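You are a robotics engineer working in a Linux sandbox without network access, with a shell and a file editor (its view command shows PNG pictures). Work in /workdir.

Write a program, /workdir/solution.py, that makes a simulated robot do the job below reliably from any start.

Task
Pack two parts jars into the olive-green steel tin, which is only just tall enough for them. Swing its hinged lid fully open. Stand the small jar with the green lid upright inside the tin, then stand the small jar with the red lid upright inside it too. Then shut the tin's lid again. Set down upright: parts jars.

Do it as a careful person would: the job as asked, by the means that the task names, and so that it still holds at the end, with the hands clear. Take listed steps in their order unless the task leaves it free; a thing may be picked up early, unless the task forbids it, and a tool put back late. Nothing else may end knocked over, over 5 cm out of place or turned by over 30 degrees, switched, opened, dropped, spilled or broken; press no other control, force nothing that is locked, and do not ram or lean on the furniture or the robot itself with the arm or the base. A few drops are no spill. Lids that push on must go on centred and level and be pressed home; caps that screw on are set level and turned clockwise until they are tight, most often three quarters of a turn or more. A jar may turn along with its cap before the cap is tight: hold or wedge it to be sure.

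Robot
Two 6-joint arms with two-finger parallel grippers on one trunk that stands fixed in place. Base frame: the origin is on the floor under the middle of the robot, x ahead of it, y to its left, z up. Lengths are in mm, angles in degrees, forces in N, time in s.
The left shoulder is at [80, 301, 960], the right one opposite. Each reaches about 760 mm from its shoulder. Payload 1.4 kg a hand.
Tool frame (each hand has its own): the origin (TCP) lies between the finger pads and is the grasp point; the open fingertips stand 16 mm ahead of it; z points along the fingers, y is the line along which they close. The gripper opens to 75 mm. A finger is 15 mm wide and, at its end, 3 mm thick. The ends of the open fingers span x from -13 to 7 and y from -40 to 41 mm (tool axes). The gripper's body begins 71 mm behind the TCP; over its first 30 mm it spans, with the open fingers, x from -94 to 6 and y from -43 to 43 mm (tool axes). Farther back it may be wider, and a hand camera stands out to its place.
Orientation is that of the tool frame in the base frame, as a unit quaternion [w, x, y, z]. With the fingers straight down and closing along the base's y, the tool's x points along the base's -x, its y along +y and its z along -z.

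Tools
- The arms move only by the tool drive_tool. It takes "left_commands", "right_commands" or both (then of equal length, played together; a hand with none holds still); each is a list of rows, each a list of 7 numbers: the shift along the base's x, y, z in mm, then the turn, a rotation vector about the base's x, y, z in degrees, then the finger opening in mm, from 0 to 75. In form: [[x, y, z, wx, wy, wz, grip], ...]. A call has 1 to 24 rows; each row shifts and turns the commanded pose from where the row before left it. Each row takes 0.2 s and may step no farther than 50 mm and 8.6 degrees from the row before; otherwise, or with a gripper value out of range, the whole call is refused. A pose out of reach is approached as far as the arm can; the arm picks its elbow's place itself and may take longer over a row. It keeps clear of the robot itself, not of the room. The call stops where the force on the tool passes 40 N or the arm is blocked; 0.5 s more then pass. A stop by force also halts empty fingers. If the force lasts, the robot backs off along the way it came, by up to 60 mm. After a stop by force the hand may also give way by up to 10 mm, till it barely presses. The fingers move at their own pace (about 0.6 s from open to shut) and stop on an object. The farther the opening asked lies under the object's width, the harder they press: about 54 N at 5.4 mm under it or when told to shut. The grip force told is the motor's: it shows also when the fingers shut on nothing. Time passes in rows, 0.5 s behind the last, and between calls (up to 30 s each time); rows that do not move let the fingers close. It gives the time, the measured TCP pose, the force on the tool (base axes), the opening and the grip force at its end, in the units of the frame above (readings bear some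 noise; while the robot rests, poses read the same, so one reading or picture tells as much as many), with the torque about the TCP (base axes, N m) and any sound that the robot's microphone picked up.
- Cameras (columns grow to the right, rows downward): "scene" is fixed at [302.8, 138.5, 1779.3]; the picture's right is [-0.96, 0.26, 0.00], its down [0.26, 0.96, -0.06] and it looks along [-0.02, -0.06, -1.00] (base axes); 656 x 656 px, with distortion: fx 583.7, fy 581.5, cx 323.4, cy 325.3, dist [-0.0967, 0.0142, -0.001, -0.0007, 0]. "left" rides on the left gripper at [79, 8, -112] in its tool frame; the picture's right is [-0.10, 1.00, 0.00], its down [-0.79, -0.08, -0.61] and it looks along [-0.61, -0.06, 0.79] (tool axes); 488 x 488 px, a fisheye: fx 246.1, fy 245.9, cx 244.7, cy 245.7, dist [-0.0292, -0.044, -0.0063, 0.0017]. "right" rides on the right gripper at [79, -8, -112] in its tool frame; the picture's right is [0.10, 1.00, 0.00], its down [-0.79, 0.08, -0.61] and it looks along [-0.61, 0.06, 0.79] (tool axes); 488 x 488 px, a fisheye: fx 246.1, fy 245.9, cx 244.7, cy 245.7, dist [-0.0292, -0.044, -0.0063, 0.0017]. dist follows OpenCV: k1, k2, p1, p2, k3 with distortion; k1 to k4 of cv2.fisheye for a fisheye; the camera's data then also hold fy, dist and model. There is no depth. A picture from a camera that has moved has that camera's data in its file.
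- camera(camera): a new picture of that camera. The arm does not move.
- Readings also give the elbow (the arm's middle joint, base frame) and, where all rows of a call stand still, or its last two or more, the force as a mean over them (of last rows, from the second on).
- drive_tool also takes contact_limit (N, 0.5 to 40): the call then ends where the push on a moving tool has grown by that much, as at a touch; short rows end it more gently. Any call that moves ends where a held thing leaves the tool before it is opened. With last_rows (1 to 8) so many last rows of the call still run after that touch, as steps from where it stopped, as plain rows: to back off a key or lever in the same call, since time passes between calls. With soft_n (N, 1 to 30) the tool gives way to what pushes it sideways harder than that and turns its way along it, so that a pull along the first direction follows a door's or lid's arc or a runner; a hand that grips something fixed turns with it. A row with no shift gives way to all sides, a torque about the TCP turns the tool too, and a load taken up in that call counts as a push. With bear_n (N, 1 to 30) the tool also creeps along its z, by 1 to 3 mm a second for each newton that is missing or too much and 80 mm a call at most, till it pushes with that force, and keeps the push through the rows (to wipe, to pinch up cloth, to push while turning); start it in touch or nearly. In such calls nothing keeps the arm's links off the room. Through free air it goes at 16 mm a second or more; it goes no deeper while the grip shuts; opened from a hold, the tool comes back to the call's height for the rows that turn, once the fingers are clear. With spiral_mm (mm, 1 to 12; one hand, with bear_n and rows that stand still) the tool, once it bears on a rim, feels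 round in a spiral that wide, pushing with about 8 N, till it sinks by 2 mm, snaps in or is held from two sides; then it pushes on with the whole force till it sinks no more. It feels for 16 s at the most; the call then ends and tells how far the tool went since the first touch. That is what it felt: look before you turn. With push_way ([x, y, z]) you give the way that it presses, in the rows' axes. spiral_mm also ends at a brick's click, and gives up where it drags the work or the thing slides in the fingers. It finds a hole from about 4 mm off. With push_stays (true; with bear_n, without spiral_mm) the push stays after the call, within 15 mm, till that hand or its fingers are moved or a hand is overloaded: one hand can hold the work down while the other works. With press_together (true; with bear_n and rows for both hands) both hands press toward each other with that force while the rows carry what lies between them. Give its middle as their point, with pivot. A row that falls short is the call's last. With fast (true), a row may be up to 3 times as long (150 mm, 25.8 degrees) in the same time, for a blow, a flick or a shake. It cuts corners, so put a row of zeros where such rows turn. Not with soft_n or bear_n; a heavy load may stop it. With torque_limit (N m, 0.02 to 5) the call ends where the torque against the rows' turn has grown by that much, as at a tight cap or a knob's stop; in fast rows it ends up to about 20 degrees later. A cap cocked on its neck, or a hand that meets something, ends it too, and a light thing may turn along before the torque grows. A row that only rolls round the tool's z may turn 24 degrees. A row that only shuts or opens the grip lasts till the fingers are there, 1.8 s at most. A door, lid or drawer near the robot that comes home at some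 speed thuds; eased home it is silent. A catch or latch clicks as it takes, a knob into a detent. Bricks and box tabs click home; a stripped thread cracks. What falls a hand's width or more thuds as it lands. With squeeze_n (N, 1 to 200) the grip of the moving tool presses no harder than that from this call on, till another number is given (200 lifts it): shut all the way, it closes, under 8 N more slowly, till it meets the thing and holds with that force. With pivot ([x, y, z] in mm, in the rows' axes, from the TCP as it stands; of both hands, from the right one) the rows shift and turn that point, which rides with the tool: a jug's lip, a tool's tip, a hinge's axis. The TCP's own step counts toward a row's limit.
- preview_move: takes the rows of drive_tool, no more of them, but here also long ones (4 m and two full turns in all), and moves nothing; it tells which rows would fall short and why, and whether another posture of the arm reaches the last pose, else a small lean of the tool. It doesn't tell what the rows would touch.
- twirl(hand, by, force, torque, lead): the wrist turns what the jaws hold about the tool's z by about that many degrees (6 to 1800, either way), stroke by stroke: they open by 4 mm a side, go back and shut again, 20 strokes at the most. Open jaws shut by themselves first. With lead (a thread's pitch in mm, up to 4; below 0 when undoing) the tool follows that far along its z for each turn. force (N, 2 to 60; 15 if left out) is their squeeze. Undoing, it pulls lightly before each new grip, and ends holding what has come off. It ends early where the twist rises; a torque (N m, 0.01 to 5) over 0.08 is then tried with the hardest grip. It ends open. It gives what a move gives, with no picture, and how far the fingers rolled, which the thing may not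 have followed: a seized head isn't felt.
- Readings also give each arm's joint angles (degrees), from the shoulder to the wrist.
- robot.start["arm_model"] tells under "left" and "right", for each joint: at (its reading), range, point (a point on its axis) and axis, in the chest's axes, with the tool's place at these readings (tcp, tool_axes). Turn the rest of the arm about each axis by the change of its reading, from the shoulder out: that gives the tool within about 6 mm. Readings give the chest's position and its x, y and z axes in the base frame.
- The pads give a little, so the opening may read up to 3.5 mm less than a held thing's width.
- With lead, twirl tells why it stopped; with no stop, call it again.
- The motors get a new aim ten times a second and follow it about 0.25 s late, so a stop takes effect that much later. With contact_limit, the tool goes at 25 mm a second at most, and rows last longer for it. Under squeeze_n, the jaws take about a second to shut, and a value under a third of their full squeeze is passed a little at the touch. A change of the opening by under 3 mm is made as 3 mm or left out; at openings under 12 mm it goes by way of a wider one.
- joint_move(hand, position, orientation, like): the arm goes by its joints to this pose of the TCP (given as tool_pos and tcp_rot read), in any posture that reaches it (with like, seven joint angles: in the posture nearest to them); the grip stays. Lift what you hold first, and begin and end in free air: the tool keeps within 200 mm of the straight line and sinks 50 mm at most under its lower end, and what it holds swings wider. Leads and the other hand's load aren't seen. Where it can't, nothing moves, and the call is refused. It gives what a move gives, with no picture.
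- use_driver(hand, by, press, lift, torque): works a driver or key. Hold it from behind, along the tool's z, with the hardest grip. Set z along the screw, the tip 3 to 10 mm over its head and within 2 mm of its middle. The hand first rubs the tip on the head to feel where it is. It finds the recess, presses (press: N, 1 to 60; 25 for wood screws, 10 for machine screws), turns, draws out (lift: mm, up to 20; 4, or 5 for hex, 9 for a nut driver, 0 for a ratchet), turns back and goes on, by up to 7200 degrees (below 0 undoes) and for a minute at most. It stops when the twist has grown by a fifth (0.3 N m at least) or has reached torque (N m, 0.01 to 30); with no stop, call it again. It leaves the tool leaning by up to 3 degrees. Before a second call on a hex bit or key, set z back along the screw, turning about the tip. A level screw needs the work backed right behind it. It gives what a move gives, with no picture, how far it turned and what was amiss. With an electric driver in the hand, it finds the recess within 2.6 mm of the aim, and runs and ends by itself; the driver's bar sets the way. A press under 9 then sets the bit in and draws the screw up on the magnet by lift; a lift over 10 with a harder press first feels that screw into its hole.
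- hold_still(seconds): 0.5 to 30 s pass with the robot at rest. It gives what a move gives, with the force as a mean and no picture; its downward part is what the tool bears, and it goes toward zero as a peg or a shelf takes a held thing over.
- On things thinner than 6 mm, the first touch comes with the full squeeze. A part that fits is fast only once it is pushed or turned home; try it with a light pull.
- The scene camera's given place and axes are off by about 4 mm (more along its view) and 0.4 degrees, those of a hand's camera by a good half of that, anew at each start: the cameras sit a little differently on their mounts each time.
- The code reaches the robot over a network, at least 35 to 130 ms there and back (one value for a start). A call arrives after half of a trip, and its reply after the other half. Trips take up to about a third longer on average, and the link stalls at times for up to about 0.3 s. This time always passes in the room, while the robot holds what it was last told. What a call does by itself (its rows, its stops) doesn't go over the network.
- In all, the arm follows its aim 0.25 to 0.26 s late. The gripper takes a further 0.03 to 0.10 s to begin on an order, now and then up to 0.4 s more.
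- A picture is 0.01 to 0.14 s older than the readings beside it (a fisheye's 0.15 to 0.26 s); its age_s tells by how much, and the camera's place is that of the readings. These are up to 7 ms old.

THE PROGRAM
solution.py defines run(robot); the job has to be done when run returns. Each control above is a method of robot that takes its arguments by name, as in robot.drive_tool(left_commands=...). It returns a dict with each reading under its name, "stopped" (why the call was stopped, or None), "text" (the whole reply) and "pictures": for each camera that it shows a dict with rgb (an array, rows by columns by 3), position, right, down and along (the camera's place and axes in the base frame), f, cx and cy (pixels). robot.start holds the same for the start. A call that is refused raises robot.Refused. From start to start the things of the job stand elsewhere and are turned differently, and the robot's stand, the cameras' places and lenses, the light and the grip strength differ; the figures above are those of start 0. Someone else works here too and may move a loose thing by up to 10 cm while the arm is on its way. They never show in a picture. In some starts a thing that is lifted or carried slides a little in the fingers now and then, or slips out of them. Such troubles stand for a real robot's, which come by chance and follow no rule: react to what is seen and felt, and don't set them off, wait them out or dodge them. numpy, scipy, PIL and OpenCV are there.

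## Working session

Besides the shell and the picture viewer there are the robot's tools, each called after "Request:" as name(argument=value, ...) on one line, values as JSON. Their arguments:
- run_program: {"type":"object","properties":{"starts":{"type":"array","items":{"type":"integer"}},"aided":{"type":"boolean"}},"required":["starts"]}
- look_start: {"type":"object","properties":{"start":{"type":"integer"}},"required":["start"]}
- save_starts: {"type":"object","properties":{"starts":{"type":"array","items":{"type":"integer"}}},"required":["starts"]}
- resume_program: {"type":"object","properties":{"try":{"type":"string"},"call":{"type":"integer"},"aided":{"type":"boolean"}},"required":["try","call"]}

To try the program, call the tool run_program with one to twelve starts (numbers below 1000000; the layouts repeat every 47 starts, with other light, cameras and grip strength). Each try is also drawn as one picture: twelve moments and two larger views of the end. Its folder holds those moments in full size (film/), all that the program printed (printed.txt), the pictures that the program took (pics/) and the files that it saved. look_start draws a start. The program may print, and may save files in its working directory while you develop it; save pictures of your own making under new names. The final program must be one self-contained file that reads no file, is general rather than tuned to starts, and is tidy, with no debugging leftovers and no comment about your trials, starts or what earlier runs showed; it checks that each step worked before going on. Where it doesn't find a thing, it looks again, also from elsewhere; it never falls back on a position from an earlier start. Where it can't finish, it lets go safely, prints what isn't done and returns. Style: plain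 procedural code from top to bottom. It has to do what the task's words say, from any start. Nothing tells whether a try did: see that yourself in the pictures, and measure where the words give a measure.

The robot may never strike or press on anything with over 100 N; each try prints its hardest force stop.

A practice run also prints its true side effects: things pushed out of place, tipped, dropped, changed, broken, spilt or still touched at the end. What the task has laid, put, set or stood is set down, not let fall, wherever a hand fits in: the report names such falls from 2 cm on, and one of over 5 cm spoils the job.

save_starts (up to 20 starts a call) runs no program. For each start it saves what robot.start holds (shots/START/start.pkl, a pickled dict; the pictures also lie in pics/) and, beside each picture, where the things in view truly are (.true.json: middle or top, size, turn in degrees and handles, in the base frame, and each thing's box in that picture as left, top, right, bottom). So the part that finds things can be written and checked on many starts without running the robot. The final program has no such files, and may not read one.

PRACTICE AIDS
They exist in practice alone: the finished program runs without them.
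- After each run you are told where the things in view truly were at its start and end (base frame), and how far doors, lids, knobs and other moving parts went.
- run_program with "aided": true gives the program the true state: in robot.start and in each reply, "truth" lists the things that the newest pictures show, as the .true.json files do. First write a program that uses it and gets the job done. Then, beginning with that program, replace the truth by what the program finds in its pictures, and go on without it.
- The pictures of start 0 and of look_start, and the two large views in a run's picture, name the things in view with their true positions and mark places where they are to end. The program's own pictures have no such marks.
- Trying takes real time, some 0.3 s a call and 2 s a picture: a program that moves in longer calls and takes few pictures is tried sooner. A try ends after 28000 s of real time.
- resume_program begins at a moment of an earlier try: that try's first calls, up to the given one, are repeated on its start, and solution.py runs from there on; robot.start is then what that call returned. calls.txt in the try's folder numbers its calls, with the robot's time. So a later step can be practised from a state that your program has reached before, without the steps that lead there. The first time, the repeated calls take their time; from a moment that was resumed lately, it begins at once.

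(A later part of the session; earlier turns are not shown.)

```bash
cd /workdir; cat src/c_planning.py
```

```text
# ---------------------------------------------------------------- planning
# A world is a dict: "tin" (its pose), "angle" (of its lid), "jars" (colour: pose, of those not in a hand),
# "packed" (the colours that have been stood in the tin) and "bare" (places on the bench free of clutter).

FINGERS_DOWN = np.diag([-1.0, 1.0, -1.0])
JOINT_LIMITS = np.array([125.0, 88.0, 175.0, 88.0, 88.0, 118.0])
LEAST_ELBOW = 39.0          # stretched farther than this, the soft arm sways
CHEST = (make_pose([49, 0, 876]), np.array([119.0, 432.0, 22.0]), False)
CLUTTER_TOP = 822.0
BAR_IN_HAND = np.array([-2.0, 0.0, 5.0])
JAR_IN_HAND = np.array([-4.0, 0.0, 0.0])
GRIP_DEPTH = 9.0            # a jar is held this far under its top, so that the pads lie on its body
BAR_OPENING = 24.0
JAR_OPENING = 74.0
RELEASE_OPENING = 55.0
HOVER = 45.0
LIFT = 25.0
OVER_RIM = 80.0
NO_WAY = 9.0                # the cost of a later step for which no way has been found
FAILED_POSES = {hand: [] for hand in HANDS}   # poses at which a step has failed are shunned from then on


def tool_pose(hand, joints):
    swing, shoulder, bend, wrist, side, roll = np.moveaxis(np.asarray(joints, float), -1, 0)
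    base = turn_about(UP, swing)
    upper, fore, link = (base @ turn_about([0, 1, 0], a) for a in (shoulder, shoulder + bend, shoulder + bend + wrist))
    rot = link @ turn_about([-1, 0, 0], side) @ turn_about(UP, roll)
    place = base @ [20.0, 0, 0] + upper @ [0, 0, 264.0] + fore @ [-60.0, 0, 245.0] + link @ [0, 0, 74.0]
    return make_pose(ARM_BASE[hand] + place + rot @ [44.0, 0, 166.3], rot)


def joint_room(hand, poses):
    """How far poses lie inside what the arm can do, in degrees."""
    joints = solve_arm(hand, poses)[0] - JOINT_ERROR[hand]
    return np.minimum((JOINT_LIMITS - np.abs(joints)).min(-1), joints[..., 2] - LEAST_ELBOW)


def obstacles_in(world, without=None, hollow=False, handle=True):
    """Boxes and cylinders as (pose, half sizes, round)."""
    tin = world["tin"]
    body, lid = tin_boxes(tin, world["angle"])
    things = [CHEST, (*lid, False)]
    if hollow:
        things += [(body[0] @ make_pose([s * 74, 0, 0]), np.array([1.0, 55, 31]), False) for s in (-1, 1)]
        things += [(body[0] @ make_pose([0, s * 54, 0]), np.array([75, 1.0, 31]), False) for s in (-1, 1)]
    else:
        things.append((*body, False))
    hinge = lid_frame(tin, world["angle"])
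    if handle:
        things.append((hinge @ make_pose(BAR - [0, 0, 9]), np.array([BAR_HALF + 3, 3, 12]), False))
    else:
        things += [(hinge @ make_pose(BAR + [s * BAR_HALF, 0, -12]), np.array([3.0, 3, 8]), True) for s in (-1, 1)]
    for colour, jar in world["jars"].items():
        if colour != without:
            things.append((jar @ make_pose([0, 0, -JAR_HEIGHT / 2]), np.array([JAR_RADIUS, 0, JAR_HEIGHT / 2]), True))
    return things


def gaps(centres, radii, obstacles):
    """The least gap between each set of balls and the obstacles."""
    flat = centres.reshape(-1, 3).astype(np.float32).T.copy()
    least = np.full(flat.shape[1], 999.0, np.float32)
    for pose, half, is_round in obstacles:
        x, y, z = np.abs(pose[:3, :3].T.astype(np.float32) @ (flat - pose[:3, 3:].astype(np.float32)))
        x, y = (np.hypot(x, y) - half[0], y * 0 - 999) if is_round else (x - half[0], y - half[1])
        z = z - half[2]
        outside = np.sqrt(np.maximum(x, 0) ** 2 + np.maximum(y, 0) ** 2 + np.maximum(z, 0) ** 2)
        least = np.minimum(least, outside + np.minimum(np.maximum(np.maximum(x, y), z), 0))
    return (least.reshape(centres.shape[:-1]) - radii).min(-1)


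def jar_balls(jar):
    """Balls that fill a jar."""
    ring = [(15 * np.cos(a), 15 * np.sin(a), z) for a in np.radians(range(0, 360, 45)) for z in (-7, -29, -51)]
    return apply(jar, ring), np.full(len(ring), 9.0)


def shortfall(value, good, least):
    """No cost above the good value, a cost of 1 at the least value allowed, and forbidden below it."""
    return np.where(value < least, np.inf, (np.maximum(good - value, 0) / (good - least)) ** 2)


def pose_cost(hand, poses, opening, obstacles, good_gap, least_gap, least_room):
    """What speaks against each pose: joints near their ends, narrow gaps, parts down among the clutter, past failures."""
    cost = shortfall(joint_room(hand, poses), 16.0, least_room)
    for failed in FAILED_POSES[hand]:
        cost += 0.6 * np.maximum(1 - turn_between(poses, failed) / 30, 0) * (np.linalg.norm((poses - failed)[..., :3, 3], axis=-1) < 40)
    possible = np.isfinite(cost)
    if possible.any():
        centres, radii = body_balls(hand, poses[possible], opening)
        from_tips = np.linalg.norm(centres[0] - poses[possible][0, :3, 3], axis=1)
        radii = radii + 0.035 * np.minimum(from_tips, 250.0)
        heights = centres[..., 2] - radii
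        cost[possible] += shortfall(gaps(centres, radii, obstacles), good_gap, least_gap)
        cost[possible] += shortfall(heights.min(-1) - BENCH, 8.0, 2.0)
        cost[possible] += 0.7 * shortfall(heights[:, from_tips > 65].min(-1), CLUTTER_TOP, BENCH + 4)
    return cost


def backed_off(poses, distance):
    return shifted(poses, -distance * poses[..., :3, 2])


def turn_between(poses, other):
    """Angles between orientations, in degrees."""
    return np.degrees(np.arccos(np.clip(((poses[..., :3, :3] * other[:3, :3]).sum((-1, -2)) - 1) / 2, -1, 1)))


def handle_poses(tin, angle, flip, leans, tilts):
    """Pinches across the handle's bar: leaning about the bar, and tilted along it."""
    rot = tin[:3, :3] @ turn_about([-1, 0, 0], leans) @ turn_about(UP, flip) @ turn_about([0, -1, 0], tilts) @ FINGERS_DOWN
    return make_pose(apply(lid_frame(tin, angle), [BAR])[0] - rot @ BAR_IN_HAND, rot)


def tin_between(tin, end_tin, share):
    rot = turn(share * turn_vector(end_tin[:3, :3] @ tin[:3, :3].T)) @ tin[:3, :3]
    return make_pose(tin[:3, 3] + share * (end_tin - tin)[:3, 3], rot)


def plan_lead(world, end_tin, end_angle, hands=HANDS, near=None, least_room=5.0):
    """The best way to lead the handle till tin and lid stand as asked: cost, hand, and the tool's poses.

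    The round bar can roll between the pads, so the tool need not turn as far as the lid does.
    """
    leans, tilts = np.meshgrid(np.arange(-50, 91, 5.0), np.arange(-30, 61, 5.0), indexing="ij")
    extent = abs(end_angle - world["angle"]) + turn_between(end_tin, world["tin"]) + np.linalg.norm(end_tin - world["tin"]) / 2
    shares = np.linspace(0, 1, max(2, int(extent / 10 + 1.5)))
    angles = world["angle"] + shares * (end_angle - world["angle"])
    moves = [(a, b) for a in range(-3, 4) for b in (-1, 0, 1)]
    best = (np.inf, None, None)
    for hand in hands:
        for flip in (0.0, 180.0):
            sources, total = [], None
            for index, (share, angle) in enumerate(zip(shares, angles)):
                tin = tin_between(world["tin"], end_tin, share)
                poses = handle_poses(tin, angle, flip, leans, tilts)
                obstacles = obstacles_in({**world, "tin": tin, "angle": angle}, handle=False)
                if index == 0:
                    total = np.zeros(leans.shape) if near is None else (turn_between(poses, near) / 20) ** 2
                    total[total > 9] = np.inf
                else:
                    padded = np.pad(total, 3, constant_values=np.inf)
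                    rolled = angle - angles[index - 1]
                    options = np.array([padded[3 - a:3 - a + len(total), 3 - b:3 - b + total.shape[1]]
                                        + 0.0004 * (5 * a - 0.5 * rolled) ** 2 + 0.015 * b * b for a, b in moves])
                    total = options.min(0)
                    sources.append(options.argmin(0))
                total[np.abs(leans - angle) > 95] = np.inf
                live = np.isfinite(total)
                if not live.any():
                    break
                total[live] += 3 / len(angles) * pose_cost(hand, poses[live], 6.0, obstacles, 6.0, 1.5, least_room)
                total += (tilts / 45) ** 2 / len(angles)
                if index in (0, len(angles) - 1):
                    total += 0.5 * ((leans - angle + 10) / 70) ** 2
                    for distance, least_gap in ((0.0, 0.5), (14.0, 0.5), (30.0, 2.0)):
                        live = np.isfinite(total)
                        total[live] += 0.5 * pose_cost(hand, backed_off(poses[live], distance), BAR_OPENING,
                                                       obstacles, 6.0, least_gap, least_room - 1)
            if total.min() < best[0]:
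                cells = [np.unravel_index(total.argmin(), total.shape)]
                for source in sources[::-1]:
                    cells.append(tuple(np.subtract(cells[-1], moves[source[cells[-1]]])))
                cells.reverse()
                fine = np.linspace(0, 1, 2 * len(shares) - 1)
                way = [np.interp(fine, shares, values) for values in (angles, [leans[c] for c in cells], [tilts[c] for c in cells])]
                poses = [handle_poses(tin_between(world["tin"], end_tin, share), angle, flip, lean, tilt)
                         for share, angle, lean, tilt in zip(fine, *way)]
                best = (total.min(), hand, np.array(poses))
    return best


GRIP_TILTS = np.arange(-45, 66, 5.0)
GRIP_YAWS = np.arange(-180, 180, 10.0)


def grip_poses(jar, tilts, yaws):
    """Grips on a jar with the pads along its sides, for each tilt and each yaw about its axis."""
    rot = turn_about(UP, yaws)[None] @ turn_about([0, -1, 0], tilts)[:, None] @ FINGERS_DOWN
    return jar @ make_pose([0, 0, -GRIP_DEPTH] - rot @ JAR_IN_HAND, rot)


def summed_cost(hand, stages, obstacles, good_gap, least_gap, least_room):
    """The cost of passing through several (poses, opening), worked out only where it is still possible."""
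    total = np.zeros(stages[0][0].shape[:-2])
    for poses, _ in stages:
        total[joint_room(hand, poses) < least_room] = np.inf
    for poses, opening in stages:
        live = np.isfinite(total)
        total[live] += pose_cost(hand, poses[live], opening, obstacles, good_gap, least_gap, least_room) * 2 / len(stages)
    return total


def pick_cost(world, colour, hand, grips, least_room):
    stages = [(backed_off(grips, d), JAR_OPENING) for d in (0.0, HOVER / 2, HOVER)]
    stages.append((shifted(grips, LIFT * UP), 2 * JAR_RADIUS))
    return summed_cost(hand, stages, obstacles_in(world, without=colour), 14.0, 2.0, least_room)


def place_cost(world, colour, hand, grips, least_room):
    stages = [(shifted(grips, height * UP), RELEASE_OPENING) for height in (0.0, OVER_RIM, OVER_RIM / 3)]
    return summed_cost(hand, stages, obstacles_in(world, without=colour, hollow=True), 9.0, 0.0, least_room)


def is_inside(world, jar):
    middle = into(world["tin"], apply(jar, [[0, 0, -JAR_HEIGHT / 2]]))[0]
    return abs(middle[0]) < TIN_HALF[0] - 10 and abs(middle[1]) < TIN_HALF[1] - 10


def slots_in(world, colour, sides=(-1, 1)):
    """Free poses for a jar in the tin, toward the given ends of it, and what speaks against each."""
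    others = [into(world["tin"], jar[:3, 3]) for name, jar in world["jars"].items() if name != colour and is_inside(world, jar)]
    across = (20, 26, 32, 38, 44) if others else (26, 32, 38, 44)
    slots = np.array([(side * x, y, 2.0 + JAR_HEIGHT) for side in sides for x in across for y in range(-24, 25, 8)])
    gap = (TIN_HALF[:2] - 2.0 - JAR_RADIUS - np.abs(slots[:, :2])).min(1)
    for other in others:
        gap = np.minimum(gap, np.linalg.norm((slots - other)[:, :2], axis=1) - 2 * JAR_RADIUS)
    cost = shortfall(gap, 15.0, 5.0) + (0.0 if others else ((44 - np.abs(slots[:, 0])) / 18) ** 2)
    return world["tin"] @ make_pose(slots[np.isfinite(cost)]), cost[np.isfinite(cost)]


def spots_on_bench(world, colour):
    """The same on the bench, near places that are known to be bare because jars or tin have stood there."""
    offsets = np.array([(0, 0), (18, 0), (-18, 0), (0, 18), (0, -18)])
    spots = make_pose([(*place + offset, BENCH + JAR_HEIGHT) for place in world["bare"] for offset in offsets])
    cost = shortfall(gaps(*jar_balls(spots), obstacles_in(world, without=colour)), 40.0, 12.0)
    cost += np.tile(offsets.any(1) * 0.2, len(world["bare"]))
    return spots[np.isfinite(cost)], cost[np.isfinite(cost)]


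def plan_transfer(world, colour, slots, slot_costs, least_room=5.0):
    """The best way to stand a jar at one of the slots: cost, hand, the grip, the slot, and the grip there."""
    best = (np.inf, None, None, None, None)
    for hand in HANDS:
        grips = grip_poses(world["jars"][colour], GRIP_TILTS, GRIP_YAWS)
        picks = pick_cost(world, colour, hand, grips, least_room) + ((GRIP_TILTS[:, None] - 15) / 60) ** 2
        for tilt in np.argsort(picks.min(1)):
            if picks[tilt].min() >= best[0] or not len(slots):
                break
            over_slots = grip_poses(slots[:, None], GRIP_TILTS[[tilt]], GRIP_YAWS)
            costs = place_cost(world, colour, hand, over_slots, least_room) + slot_costs[:, None] + picks[tilt].min()
            if costs.min() < best[0]:
                slot, yaw = np.unravel_index(costs.argmin(), costs.shape)
                best = (costs.min(), hand, grips[tilt, picks[tilt].argmin()], slots[slot], over_slots[slot, yaw])
    return best


def with_tin(world, tin):
    """The world with the tin, and what is in it, moved to this pose."""
    change = tin @ np.linalg.inv(world["tin"])
    return {**world, "tin": tin, "jars": {name: change @ jar if is_inside(world, jar) else jar for name, jar in world["jars"].items()}}


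def with_jar(world, colour, jar):
    return {**world, "jars": {**world["jars"], colour: jar}}


def loose_jars(world):
    return [colour for colour in ("green", "red") if colour not in world["packed"]]


def plan_packing(world, least_room=5.0):
    """The cost of packing all loose jars into the open tin, and the transfer of the first of them."""
    world = {**world, "angle": LID_OPEN}
    colour, *later = loose_jars(world)
    best = (np.inf, None)
    for sides in ([(-1,), (1,)] if later else [(-1, 1)]):
        transfer = plan_transfer(world, colour, *slots_in(world, colour, sides), least_room)
        cost = transfer[0]
        if later and cost < best[0]:
            after = with_jar(world, colour, transfer[3])
            cost += min(plan_transfer(after, later[0], *slots_in(after, later[0]), least_room)[0], NO_WAY)
        if cost < best[0]:
            best = (cost, transfer)
    return best


def plan_relay(world, colour):
    """The transfer of a jar to a spot on the bench from which it can be packed, or None."""
    spots, spot_costs = spots_on_bench(world, colour)
    best = (np.inf, None)
    for place in world["bare"]:
        near = np.linalg.norm(spots[:, :2, 3] - place, axis=1) < 20
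        transfer = plan_transfer(world, colour, spots[near], spot_costs[near])
        if transfer[0] < best[0]:
            best = min(best, (transfer[0] + plan_packing(with_jar(world, colour, transfer[3]))[0], transfer), key=lambda plan: plan[0])
    return best[1]


def plan_release(world, hand, carried, slots, slot_costs, near=None):
    """The tool's pose at which to stand a carried jar at one of the slots, close to the near pose, or None.

    Where the arm cannot hold the jar quite upright, it may lean by what the jar settles by itself.
    """
    foot = make_pose([0, 0, -JAR_HEIGHT])
    spins = make_pose(np.zeros(3), turn_about(UP, np.arange(-180, 180, 5.0)))
    best = (np.inf, None)
    for lean in [(0, 0), (4, 0), (-4, 0), (0, 4), (0, -4), (3, 3), (3, -3), (-3, 3), (-3, -3)]:
        penalty = 0.6 * any(lean)
        if len(slots) == 0 or best[0] < 2.0:
            break
        leaning = foot @ make_pose(1.5 * any(lean) * UP, turn([*lean, 0])) @ np.linalg.inv(foot)
        poses = slots[:, None] @ leaning @ spins @ np.linalg.inv(carried)
        costs = np.tile(slot_costs[:, None] + penalty, len(spins))
        if near is not None:
            costs += (turn_between(poses, near) / 30) ** 2 + (np.linalg.norm((poses - near)[..., :2, 3], axis=-1) / 25) ** 2
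        live = costs < best[0]
        costs[live] += place_cost(world, None, hand, poses[live], least_room=2.5)
        if costs.min() < best[0]:
            best = (costs.min(), poses[np.unravel_index(costs.argmin(), costs.shape)])
    LOG('release', best[0])
    return best[1]


def job_cost(world, limit=np.inf):
    """What speaks against doing the whole job with the tin about where it stands. Opening drags it a little."""
    total = 0.0
    for drag, yaw in ((0, 0), (9, 4), (9, -4)):
        near = with_tin(world, world["tin"] @ make_pose([0, drag, 0], turn_about(UP, yaw)))
        cost = plan_lead(near, near["tin"], LID_OPEN)[0]
        cost += plan_packing(near)[0] if cost < limit else np.inf
        if not drag and cost >= limit:
            return np.inf
        total += min(cost, NO_WAY) / 3 if drag else cost / 3
    return total


def plan_tin_place(world):
    """Where the shut tin should stand so that everything is within reach; it is left alone if that will do."""
    best = (job_cost(world), world["tin"])
    shifts = [(0.0, 0.0)] + [(d * np.cos(a), d * np.sin(a)) for d in (20, 40) for a in np.radians(range(0, 360, 45))]
    places = [(2.0 + 0.5 * (np.hypot(x, y) / 40) ** 2 + 0.6 * (yaw / 40) ** 2,
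               make_pose(world["tin"][:3, 3] + [x, y, 0], turn_about(UP, yaw) @ world["tin"][:3, :3]))
              for x, y in shifts for yaw in range(-90, 91, 15) if x or y or yaw]
    standing = [jar for jar in world["jars"].values() if not is_inside(world, jar)]
    for cost, tin in sorted(places, key=lambda place: place[0]):
        if cost + 1.5 > best[0]:
            break
        swept = [(*tin_boxes(tin_between(world["tin"], tin, share), 0.0)[0], False) for share in (0.3, 0.6, 1.0)]
        now = [(*tin_boxes(world["tin"], 0.0)[0], False)]
        if any(gaps(*jar_balls(jar), swept) < min(10.0, gaps(*jar_balls(jar), now)) for jar in standing):
            continue
        cost += job_cost(with_tin(world, tin), best[0] - cost)
        if cost < best[0]:
            cost += 0.5 * plan_lead(world, tin, 0.0)[0]
            best = min(best, (cost, tin), key=lambda place: place[0])
    LOG('tin place', best[0])
    return best[1]
```

```bash
cd /workdir; cat src/a_geometry.py src/d_motion.py
```

```text
"""Open the olive tin, stand the green-lidded and the red-lidded jar in it, and shut it again.

Lengths are in mm. Poses are 4 x 4 matrices. The tin's frame stands on the bench under its middle,
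with x along the hinge and y toward the hinge. A jar's frame lies in the middle of its lid's top.
"""
import cv2
import numpy as np
from scipy.spatial.transform import Rotation

BENCH = 750.0
TIN_HALF = np.array([75.0, 55.0, 31.0])
HINGE = np.array([0.0, 57.0, 63.0])
LID_MIDDLE = np.array([0.0, -57.4, -3.5])   # seen from the hinge, with the lid shut
LID_HALF = np.array([77.3, 56.9, 5.0])
BAR = np.array([0.0, -87.0, 22.2])          # the handle's bar, seen from the hinge
BAR_HALF = 22.0
BAR_RADIUS = 3.0
ROD = np.array([0.0, 1.2, 0.3])             # the hinge's rod
ROD_HALF = 60.0
ROD_RADIUS = 2.6
LID_OPEN = 100.0
JAR_RADIUS = 23.0
JAR_HEIGHT = 58.0
CAP_RADIUS = 22.5
CAP_HEIGHT = 11.0

HANDS = ("left", "right")
ARM_BASE = {"left": np.array([60.0, 300.0, 960.0]), "right": np.array([60.0, -300.0, 960.0])}
JOINT_ERROR = {hand: np.zeros(6) for hand in HANDS}   # true minus read angles, learnt from the hands' cameras
UP = np.array([0.0, 0.0, 1.0])


# ---------------------------------------------------------------- poses

def turn(vector):
    """Rotation matrices from rotation vectors in degrees."""
    vector = np.radians(np.asarray(vector, float))
    angle = np.linalg.norm(vector, axis=-1)[..., None, None]
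    cross = np.cross(np.eye(3), vector[..., None, :]) / (angle + 1e-12)
    return np.eye(3) + np.sin(angle) * cross + (1 - np.cos(angle)) * cross @ cross


def turn_about(axis, degrees):
    return turn(np.asarray(degrees, float)[..., None] * np.asarray(axis, float))


def turn_vector(rot):
    rot = np.asarray(rot)
    return np.degrees(Rotation.from_matrix(rot.reshape(-1, 3, 3)).as_rotvec()).reshape(rot.shape[:-1])


def make_pose(place, rot=np.eye(3)):
    place, rot = np.asarray(place, float), np.asarray(rot, float)
    pose = np.zeros(np.broadcast_shapes(place.shape[:-1], rot.shape[:-2]) + (4, 4))
    pose[..., :3, :3] = rot
    pose[..., :3, 3] = place
    pose[..., 3, 3] = 1.0
    return pose


def shifted(pose, shift):
    return make_pose(pose[..., :3, 3] + shift, pose[..., :3, :3])


def apply(pose, points):
    return np.asarray(points, float) @ np.swapaxes(pose[..., :3, :3], -1, -2) + pose[..., None, :3, 3]


def into(pose, points):
    return (points - pose[:3, 3]) @ pose[:3, :3]


def unit(vector):
    return vector / (np.linalg.norm(vector, axis=-1, keepdims=True) + 1e-9)


def yaw_of(pose):
    return np.degrees(np.arctan2(pose[..., 1, 0], pose[..., 0, 0]))


def half_turn(degrees):
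    return (degrees + 180.0) % 360.0 - 180.0


def lid_frame(tin, angle):
    """The frame at the hinge that swings with the lid."""
    return tin @ make_pose(HINGE, turn_about([-1, 0, 0], angle))


def tin_boxes(tin, angle):
    return [(tin @ make_pose([0, 0, TIN_HALF[2]]), TIN_HALF),
            (lid_frame(tin, angle) @ make_pose(LID_MIDDLE), LID_HALF)]


# ---------------------------------------------------------------- the arm's shape

def solve_arm(hand, poses, least_bend=0.0):
    """Joint angles, and the elbow and wrist points, for tool poses. Toward a pose too far away the arm just points."""
    x, z = poses[..., :3, 0], poses[..., :3, 2]
    lower_wrist = poses[..., :3, 3] - 44.0 * x - 166.3 * z
    arm = lower_wrist - ARM_BASE[hand]
    swing = np.arctan2(arm[..., 1], arm[..., 0])
    out = np.stack([np.cos(swing), np.sin(swing), 0 * swing], -1)
    pitch = np.arctan2((z * out).sum(-1), z[..., 2]) % (2 * np.pi)
    far = np.hypot(arm[..., 0], arm[..., 1]) - 20.0 - 74.0 * np.sin(pitch)
    high = arm[..., 2] - 74.0 * np.cos(pitch)
    upper, fore, crank = 264.0, np.hypot(245.0, 60.0), np.arctan2(60.0, 245.0)
    bend = np.arccos(np.clip((far ** 2 + high ** 2 - upper ** 2 - fore ** 2) / (2 * upper * fore), -1, np.cos(np.radians(least_bend))))
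    shoulder = np.arctan2(far, high) - np.arctan2(fore * np.sin(bend), upper + fore * np.cos(bend))
    side = np.arcsin(np.clip((z * np.cross(UP, out)).sum(-1), -1, 1))
    x_unrolled = np.cos(pitch)[..., None] * out - np.sin(pitch)[..., None] * UP
    roll = np.arctan2((x * np.cross(z, x_unrolled)).sum(-1), (x * x_unrolled).sum(-1))
    joints = np.degrees(np.stack([swing, shoulder, bend + crank, pitch - shoulder - bend - crank, side, roll], -1))
    elbow = ARM_BASE[hand] + (20.0 + upper * np.sin(shoulder))[..., None] * out + (upper * np.cos(shoulder))[..., None] * UP
    upper_wrist = ARM_BASE[hand] + (20.0 + far)[..., None] * out + high[..., None] * UP
    return joints, elbow, upper_wrist, lower_wrist - 70.0 * x_unrolled


def finger_balls(opening):
    """Balls (x, y, z, radius) in the tool frame that fill both wedge-shaped fingers."""
    balls = []
    for z in (14, 9, 3, -4, -12, -21, -31, -42, -53):
        radius = 1.5 + (16 - z) * 0.135
        back = np.interp(-z, [-16, 0, 20, 40, 58], [-8, -22, -43, -72, -97])
        count = int(np.ceil((7 - back - 2 * radius) / (5 + radius))) + 1
        for x in np.linspace(back + radius, 7 - radius, count):
            balls += [(x, sign * (opening / 2 + radius), z, radius) for sign in (-1, 1)]
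    return np.array(balls)


def hand_balls(hand, opening):
    """Balls in the tool frame that fill the fingers, the gripper's body and the camera on its stalk."""
    wide = opening / 2 + 16
    side = 8.0 if hand == "left" else -8.0
    balls = [(x, y, -65, 9) for x in np.linspace(-89, 0, 7) for y in (-wide, wide)]
    balls += [(x, y, -77, 14) for x in (-82, -44, -6) for y in (-31, -10, 10, 31)]
    balls += [(-44, 0, z, 31) for z in (-110, -140, -170)]
    balls += [(x, side * x / 85, -130 + x / 10, 8) for x in range(0, 75, 12)]
    balls += [(86, side, -121, 18)]
    return np.vstack([finger_balls(opening), balls])


def arm_balls(hand, poses):
    """Balls in the base frame that fill the wrist, the forearm and the upper arm."""
    _, elbow, wrist, motor = solve_arm(hand, poses)
    centres = [motor] + [wrist + (elbow - wrist) * s for s in np.linspace(0, 1, 7)]
    centres += [elbow + (ARM_BASE[hand] - elbow) * s for s in (0.25, 0.5, 0.75)]
    return np.stack(centres, -2), np.array([42.0] + [48.0] * 10)


def body_balls(hand, poses, opening):
    balls = hand_balls(hand, opening)
    centres, radii = arm_balls(hand, poses)
    return np.concatenate([apply(poses, balls[:, :3]), centres], -2), np.concatenate([balls[:, 3], radii])



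# ---------------------------------------------------------------- moving
# The rig is a dict: the robot, its latest reading, and for each hand the commanded pose ("aim"),
# the commanded opening, the trim that makes up for the sag of its joints, the doubt about JOINT_ERROR,
# and its load: None, or a jar's colour and its pose in the tool frame.

JOINT_LAG = np.array([0.2, 0.7, 0.35, 0.2, 0.2, 0.2])


def read_pose(rig, hand):
    w, x, y, z = rig["reading"][hand + "_tcp_rot"]
    return make_pose(rig["reading"][hand + "_tool_pos"], Rotation.from_quat([x, y, z, w]).as_matrix())


def make_rig(robot):
    rig = {"robot": robot, "reading": robot.start}
    rig["aim"] = {hand: read_pose(rig, hand) for hand in HANDS}
    rig["opening"] = {hand: JAR_OPENING for hand in HANDS}
    rig["load"] = {hand: None for hand in HANDS}
    rig["trim"] = {hand: np.zeros(6) for hand in HANDS}
    rig["doubt"] = {hand: np.diag(np.array([1.0, 1.5, 1.5, 2.0, 2.0, 3.5]) ** 2) for hand in HANDS}
    return rig


def joints_of(rig, hand):
    return solve_arm(hand, read_pose(rig, hand))[0] + JOINT_ERROR[hand]


def pose_of(rig, hand):
    return tool_pose(hand, joints_of(rig, hand))


def width_of(rig, hand):
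    return rig["reading"][hand + "_width"]


def is_holding(rig, hand):
    """Whether the hand still has its jar. A jar that has slipped out is forgotten."""
    if rig["opening"][hand] > 0.0 or width_of(rig, hand) < 36.0:
        rig["load"][hand] = None
    return rig["load"][hand] is not None


def nearest_joints(hand, poses):
    """Joint angles for poses; a pose that is out of reach is approached as far as the arm can."""
    joints = solve_arm(hand, poses, LEAST_ELBOW - 17.0)[0] - JOINT_ERROR[hand]
    return np.clip(joints, 1.5 - JOINT_LIMITS, JOINT_LIMITS - 1.5) + JOINT_ERROR[hand]


def subdivide(hand, path, step):
    """A path of joint angles cut into pieces of about this many mm, which get shorter toward both ends."""
    fine = np.vstack([path[:1]] + [np.linspace(start, end, 9)[1:] for start, end in zip(path[:-1], path[1:])])
    poses = tool_pose(hand, fine)
    shift = np.linalg.norm(np.diff(poses[:, :3, 3], axis=0), axis=1) / step
    turned = np.linalg.norm(turn_vector(poses[1:, :3, :3] @ poses[:-1, :3, :3].transpose(0, 2, 1)), axis=1) / min(step / 2, 6.0)
    swung = np.abs(np.diff(fine[:, :3], axis=0) * [1, 1, 0.6]).max(1) / (step / 7)
    progress = np.append(0, np.cumsum(np.maximum.reduce([shift, turned, swung]) + 1e-6))
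    speeds = np.convolve(np.ones(int(np.ceil(progress[-1]))), np.ones(3 if progress[-1] > 0.5 else 1))
    marks = np.append(0, np.cumsum(speeds)) / speeds.sum() * progress[-1]
    return np.stack([np.interp(marks, progress, angles) for angles in fine.T], 1)


def send_rows(rig, hand, rows, **options):
    """Play rows on one hand. False where the robot stopped short."""
    for first in range(0, len(rows), 24):
        commands = [[*map(float, row), float(rig["opening"][hand])] for row in rows[first:first + 24]]
        try:
            rig["reading"] = rig["robot"].drive_tool(**{hand + "_commands": commands}, **options)
            short = rig["reading"]["stopped"] or "out of reach" in rig["reading"]["text"]
        except rig["robot"].Refused:
            short = True
        if short:
            LOG('STOPPED', rig["reading"]["stopped"], rig["reading"]["text"][rig["reading"]["text"].find('out of reach'):][:150])
            rig["trim"][hand] = np.zeros(6)
            rig["aim"][hand] = read_pose(rig, hand)
            return False
    return True


def come_to_rest(rig, hand):
    for _ in range(4):
        before = read_pose(rig, hand)
        send_rows(rig, hand, np.zeros((1, 6)))
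        if np.linalg.norm((read_pose(rig, hand) - before)[:3, 3]) < 1.0:
            break


def drive(rig, hand, path, step=12.0):
    """Move through a list of joint angles, leading each joint by what its friction holds back."""
    path = subdivide(hand, np.vstack([joints_of(rig, hand), *path]), step)
    lead = JOINT_LAG * np.tanh(np.diff(path, axis=0) / 0.15) + rig["trim"][hand]
    aims = tool_pose(hand, np.clip(path[1:] - JOINT_ERROR[hand] + lead, -JOINT_LIMITS, JOINT_LIMITS))
    aims = np.concatenate([[rig["aim"][hand]], aims])
    rows = np.hstack([np.diff(aims[:, :3, 3], axis=0), turn_vector(aims[1:, :3, :3] @ aims[:-1, :3, :3].transpose(0, 2, 1))])
    parts = np.ceil(np.maximum(np.linalg.norm(rows[:, :3], axis=1) / 48, np.linalg.norm(rows[:, 3:], axis=1) / 8.2) + 1e-9)
    rows = np.repeat(rows / parts[:, None], parts.astype(int), axis=0)
    rig["aim"][hand] = aims[-1]
    return send_rows(rig, hand, np.vstack([rows, np.zeros(6)]))


def move(rig, hand, poses, step=12.0):
    return drive(rig, hand, nearest_joints(hand, np.array(poses)), step)


def settle(rig, hand, pose, tolerance=1.5):
    """Move to a pose and work off the miss that the soft joints leave."""
    goal = nearest_joints(hand, pose)
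    for _ in range(4):
        if not drive(rig, hand, [goal]):
            return False
        if np.linalg.norm((pose_of(rig, hand) - tool_pose(hand, goal))[:3, 3]) > 4.0:
            come_to_rest(rig, hand)
        miss = np.linalg.norm((pose_of(rig, hand) - tool_pose(hand, goal))[:3, 3])
        if miss < tolerance or miss > 15:
            break
        rig["trim"][hand] = np.clip(rig["trim"][hand] + 0.5 * (goal - joints_of(rig, hand)), -2.0, 2.0)
    return miss < 5.0


def set_fingers(rig, hand, opening, squeeze=200):
    rig["opening"][hand] = opening
    send_rows(rig, hand, np.zeros((3, 6)), squeeze_n=squeeze)
    return width_of(rig, hand)


def clearance_at(hand, joints, opening, obstacles, carried):
    """For each set of joint angles: the room to the known things, and the height over the clutter on the bench."""
    poses = tool_pose(hand, joints)
    centres, radii = body_balls(hand, poses, opening)
    if carried is not None:
        jar_centres, jar_radii = jar_balls(poses @ carried)
        centres, radii = np.concatenate([centres, jar_centres], -2), np.concatenate([radii, jar_radii])
    lowest = (centres[..., 2] - radii).min(-1)
    return np.minimum(gaps(centres, radii, obstacles), lowest - BENCH), lowest - CLUTTER_TOP


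def plan_travel(hand, start, goal, opening, obstacles, carried):
    """A clear way between two sets of joint angles, or None. Three via points are bred over some rounds."""
    random = np.random.default_rng(0)
    for spread in (1.0, 1.6, 2.2):
        mean = np.array([[0.05, 0, 0, 50], [0.5, 0, 0, 70], [0.95, 0, 0, 50]]) * [1, 1, 1, spread]
        scatter = np.tile([0.1, 35, 35, 45], (3, 1)) * spread
        kept = np.array([mean, mean * [1, 0, 0, 0]])
        for _ in range(int(4 * spread)):
            genes = np.concatenate([kept, random.normal(mean, scatter, (30, 3, 4))])
            vias = start + genes[..., :1].clip(0, 1) * (goal - start)
            vias = nearest_joints(hand, shifted(tool_pose(hand, vias), genes[..., 1:]))
            paths = np.concatenate([np.tile(start, (len(vias), 1, 1)), vias, np.tile(goal, (len(vias), 1, 1))], 1)
            steps = np.diff(paths, axis=1)
            samples = paths[:, :-1, None] + steps[:, :, None] * np.arange(0.0625, 1, 0.125)[:, None]
            room, headroom = clearance_at(hand, samples, opening, obstacles, carried)
            badness = 0.12 + np.maximum(1 - room / 40, 0) ** 2 + 30 * np.maximum(1 - room / 14, 0) ** 2
            badness += 0.5 * np.clip(1 - headroom / 25, 0, 1.5) ** 2
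            order = np.argsort((badness.mean(-1) * np.linalg.norm(steps * [7, 7, 5, 4, 3, 1.5], axis=-1)).sum(-1))
            kept = genes[order[:6]]
            mean, scatter = kept.mean(0), 0.6 * kept.std(0) + 0.4 * scatter
            if room[order[0]].min() > 30 and headroom[order[0]].min() > 15:
                break
        path = paths[order[0]]
        room = clearance_at(hand, subdivide(hand, path, 8.0), opening, obstacles, carried)[0]
        LOG('travel', hand, spread, room[0], room.min(), room[-1], tool_pose(hand, path)[1:, :3, 3].round())
        if room.min() > min(room[0] - 3, room[-1] - 3, 8.0):
            return path
    return None


def travel(rig, world, hand, goal):
    """Go to joint angles by a clear way."""
    carried = rig["load"][hand][1] if is_holding(rig, hand) else None
    opening = max(width_of(rig, hand), rig["opening"][hand])
    path = plan_travel(hand, joints_of(rig, hand), goal, opening, obstacles_in(world), carried)
    if path is None:
        return False
    return drive(rig, hand, path[1:], 30.0) or not rig["reading"]["stopped"] and np.abs(joints_of(rig, hand) - goal).max() < 5


def look(rig, camera):
    """A new view, in which the arms are masked. It holds the same view without the mask as "bare"."""
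    if camera in HANDS:
        come_to_rest(rig, camera)
    picture = rig["robot"].camera(camera=camera)["pictures"][camera]
    correction = pose_of(rig, camera) @ np.linalg.inv(read_pose(rig, camera)) if camera in HANDS else np.eye(4)
    view = bare = make_view(picture, correction)
    for hand in HANDS:
        view = masked(view, *body_balls(hand, pose_of(rig, hand), width_of(rig, hand)))
    return {**view, "bare": bare}


def calibrate(rig, hand, seen, known):
    """Learn the joints' errors from a thing whose pose is known and which this hand's camera has just seen.

    Returns the correction that this brings to all that the camera has seen from here.
    """
    before = np.linalg.inv(pose_of(rig, hand))
    trials = tool_pose(hand, joints_of(rig, hand) + np.vstack([np.zeros(6), np.eye(6)])) @ before @ seen
    misses = np.hstack([(trials - known)[:, :3, 3], turn_vector(trials[:, :3, :3] @ known[:3, :3].T)])
    effect, doubt = (misses[1:] - misses[0]).T, rig["doubt"][hand] + 0.3 ** 2 * np.eye(6)
    gain = doubt @ effect.T @ np.linalg.inv(effect @ doubt @ effect.T + np.diag(np.array([12, 12, 3, 1.2, 1.2, 1.2]) ** 2))
    JOINT_ERROR[hand] = np.clip(JOINT_ERROR[hand] - gain @ misses[0], -7.0, 7.0)
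    rig["doubt"][hand] = doubt - gain @ effect @ doubt
    LOG('calibrate', hand, JOINT_ERROR[hand])
    return pose_of(rig, hand) @ before
```

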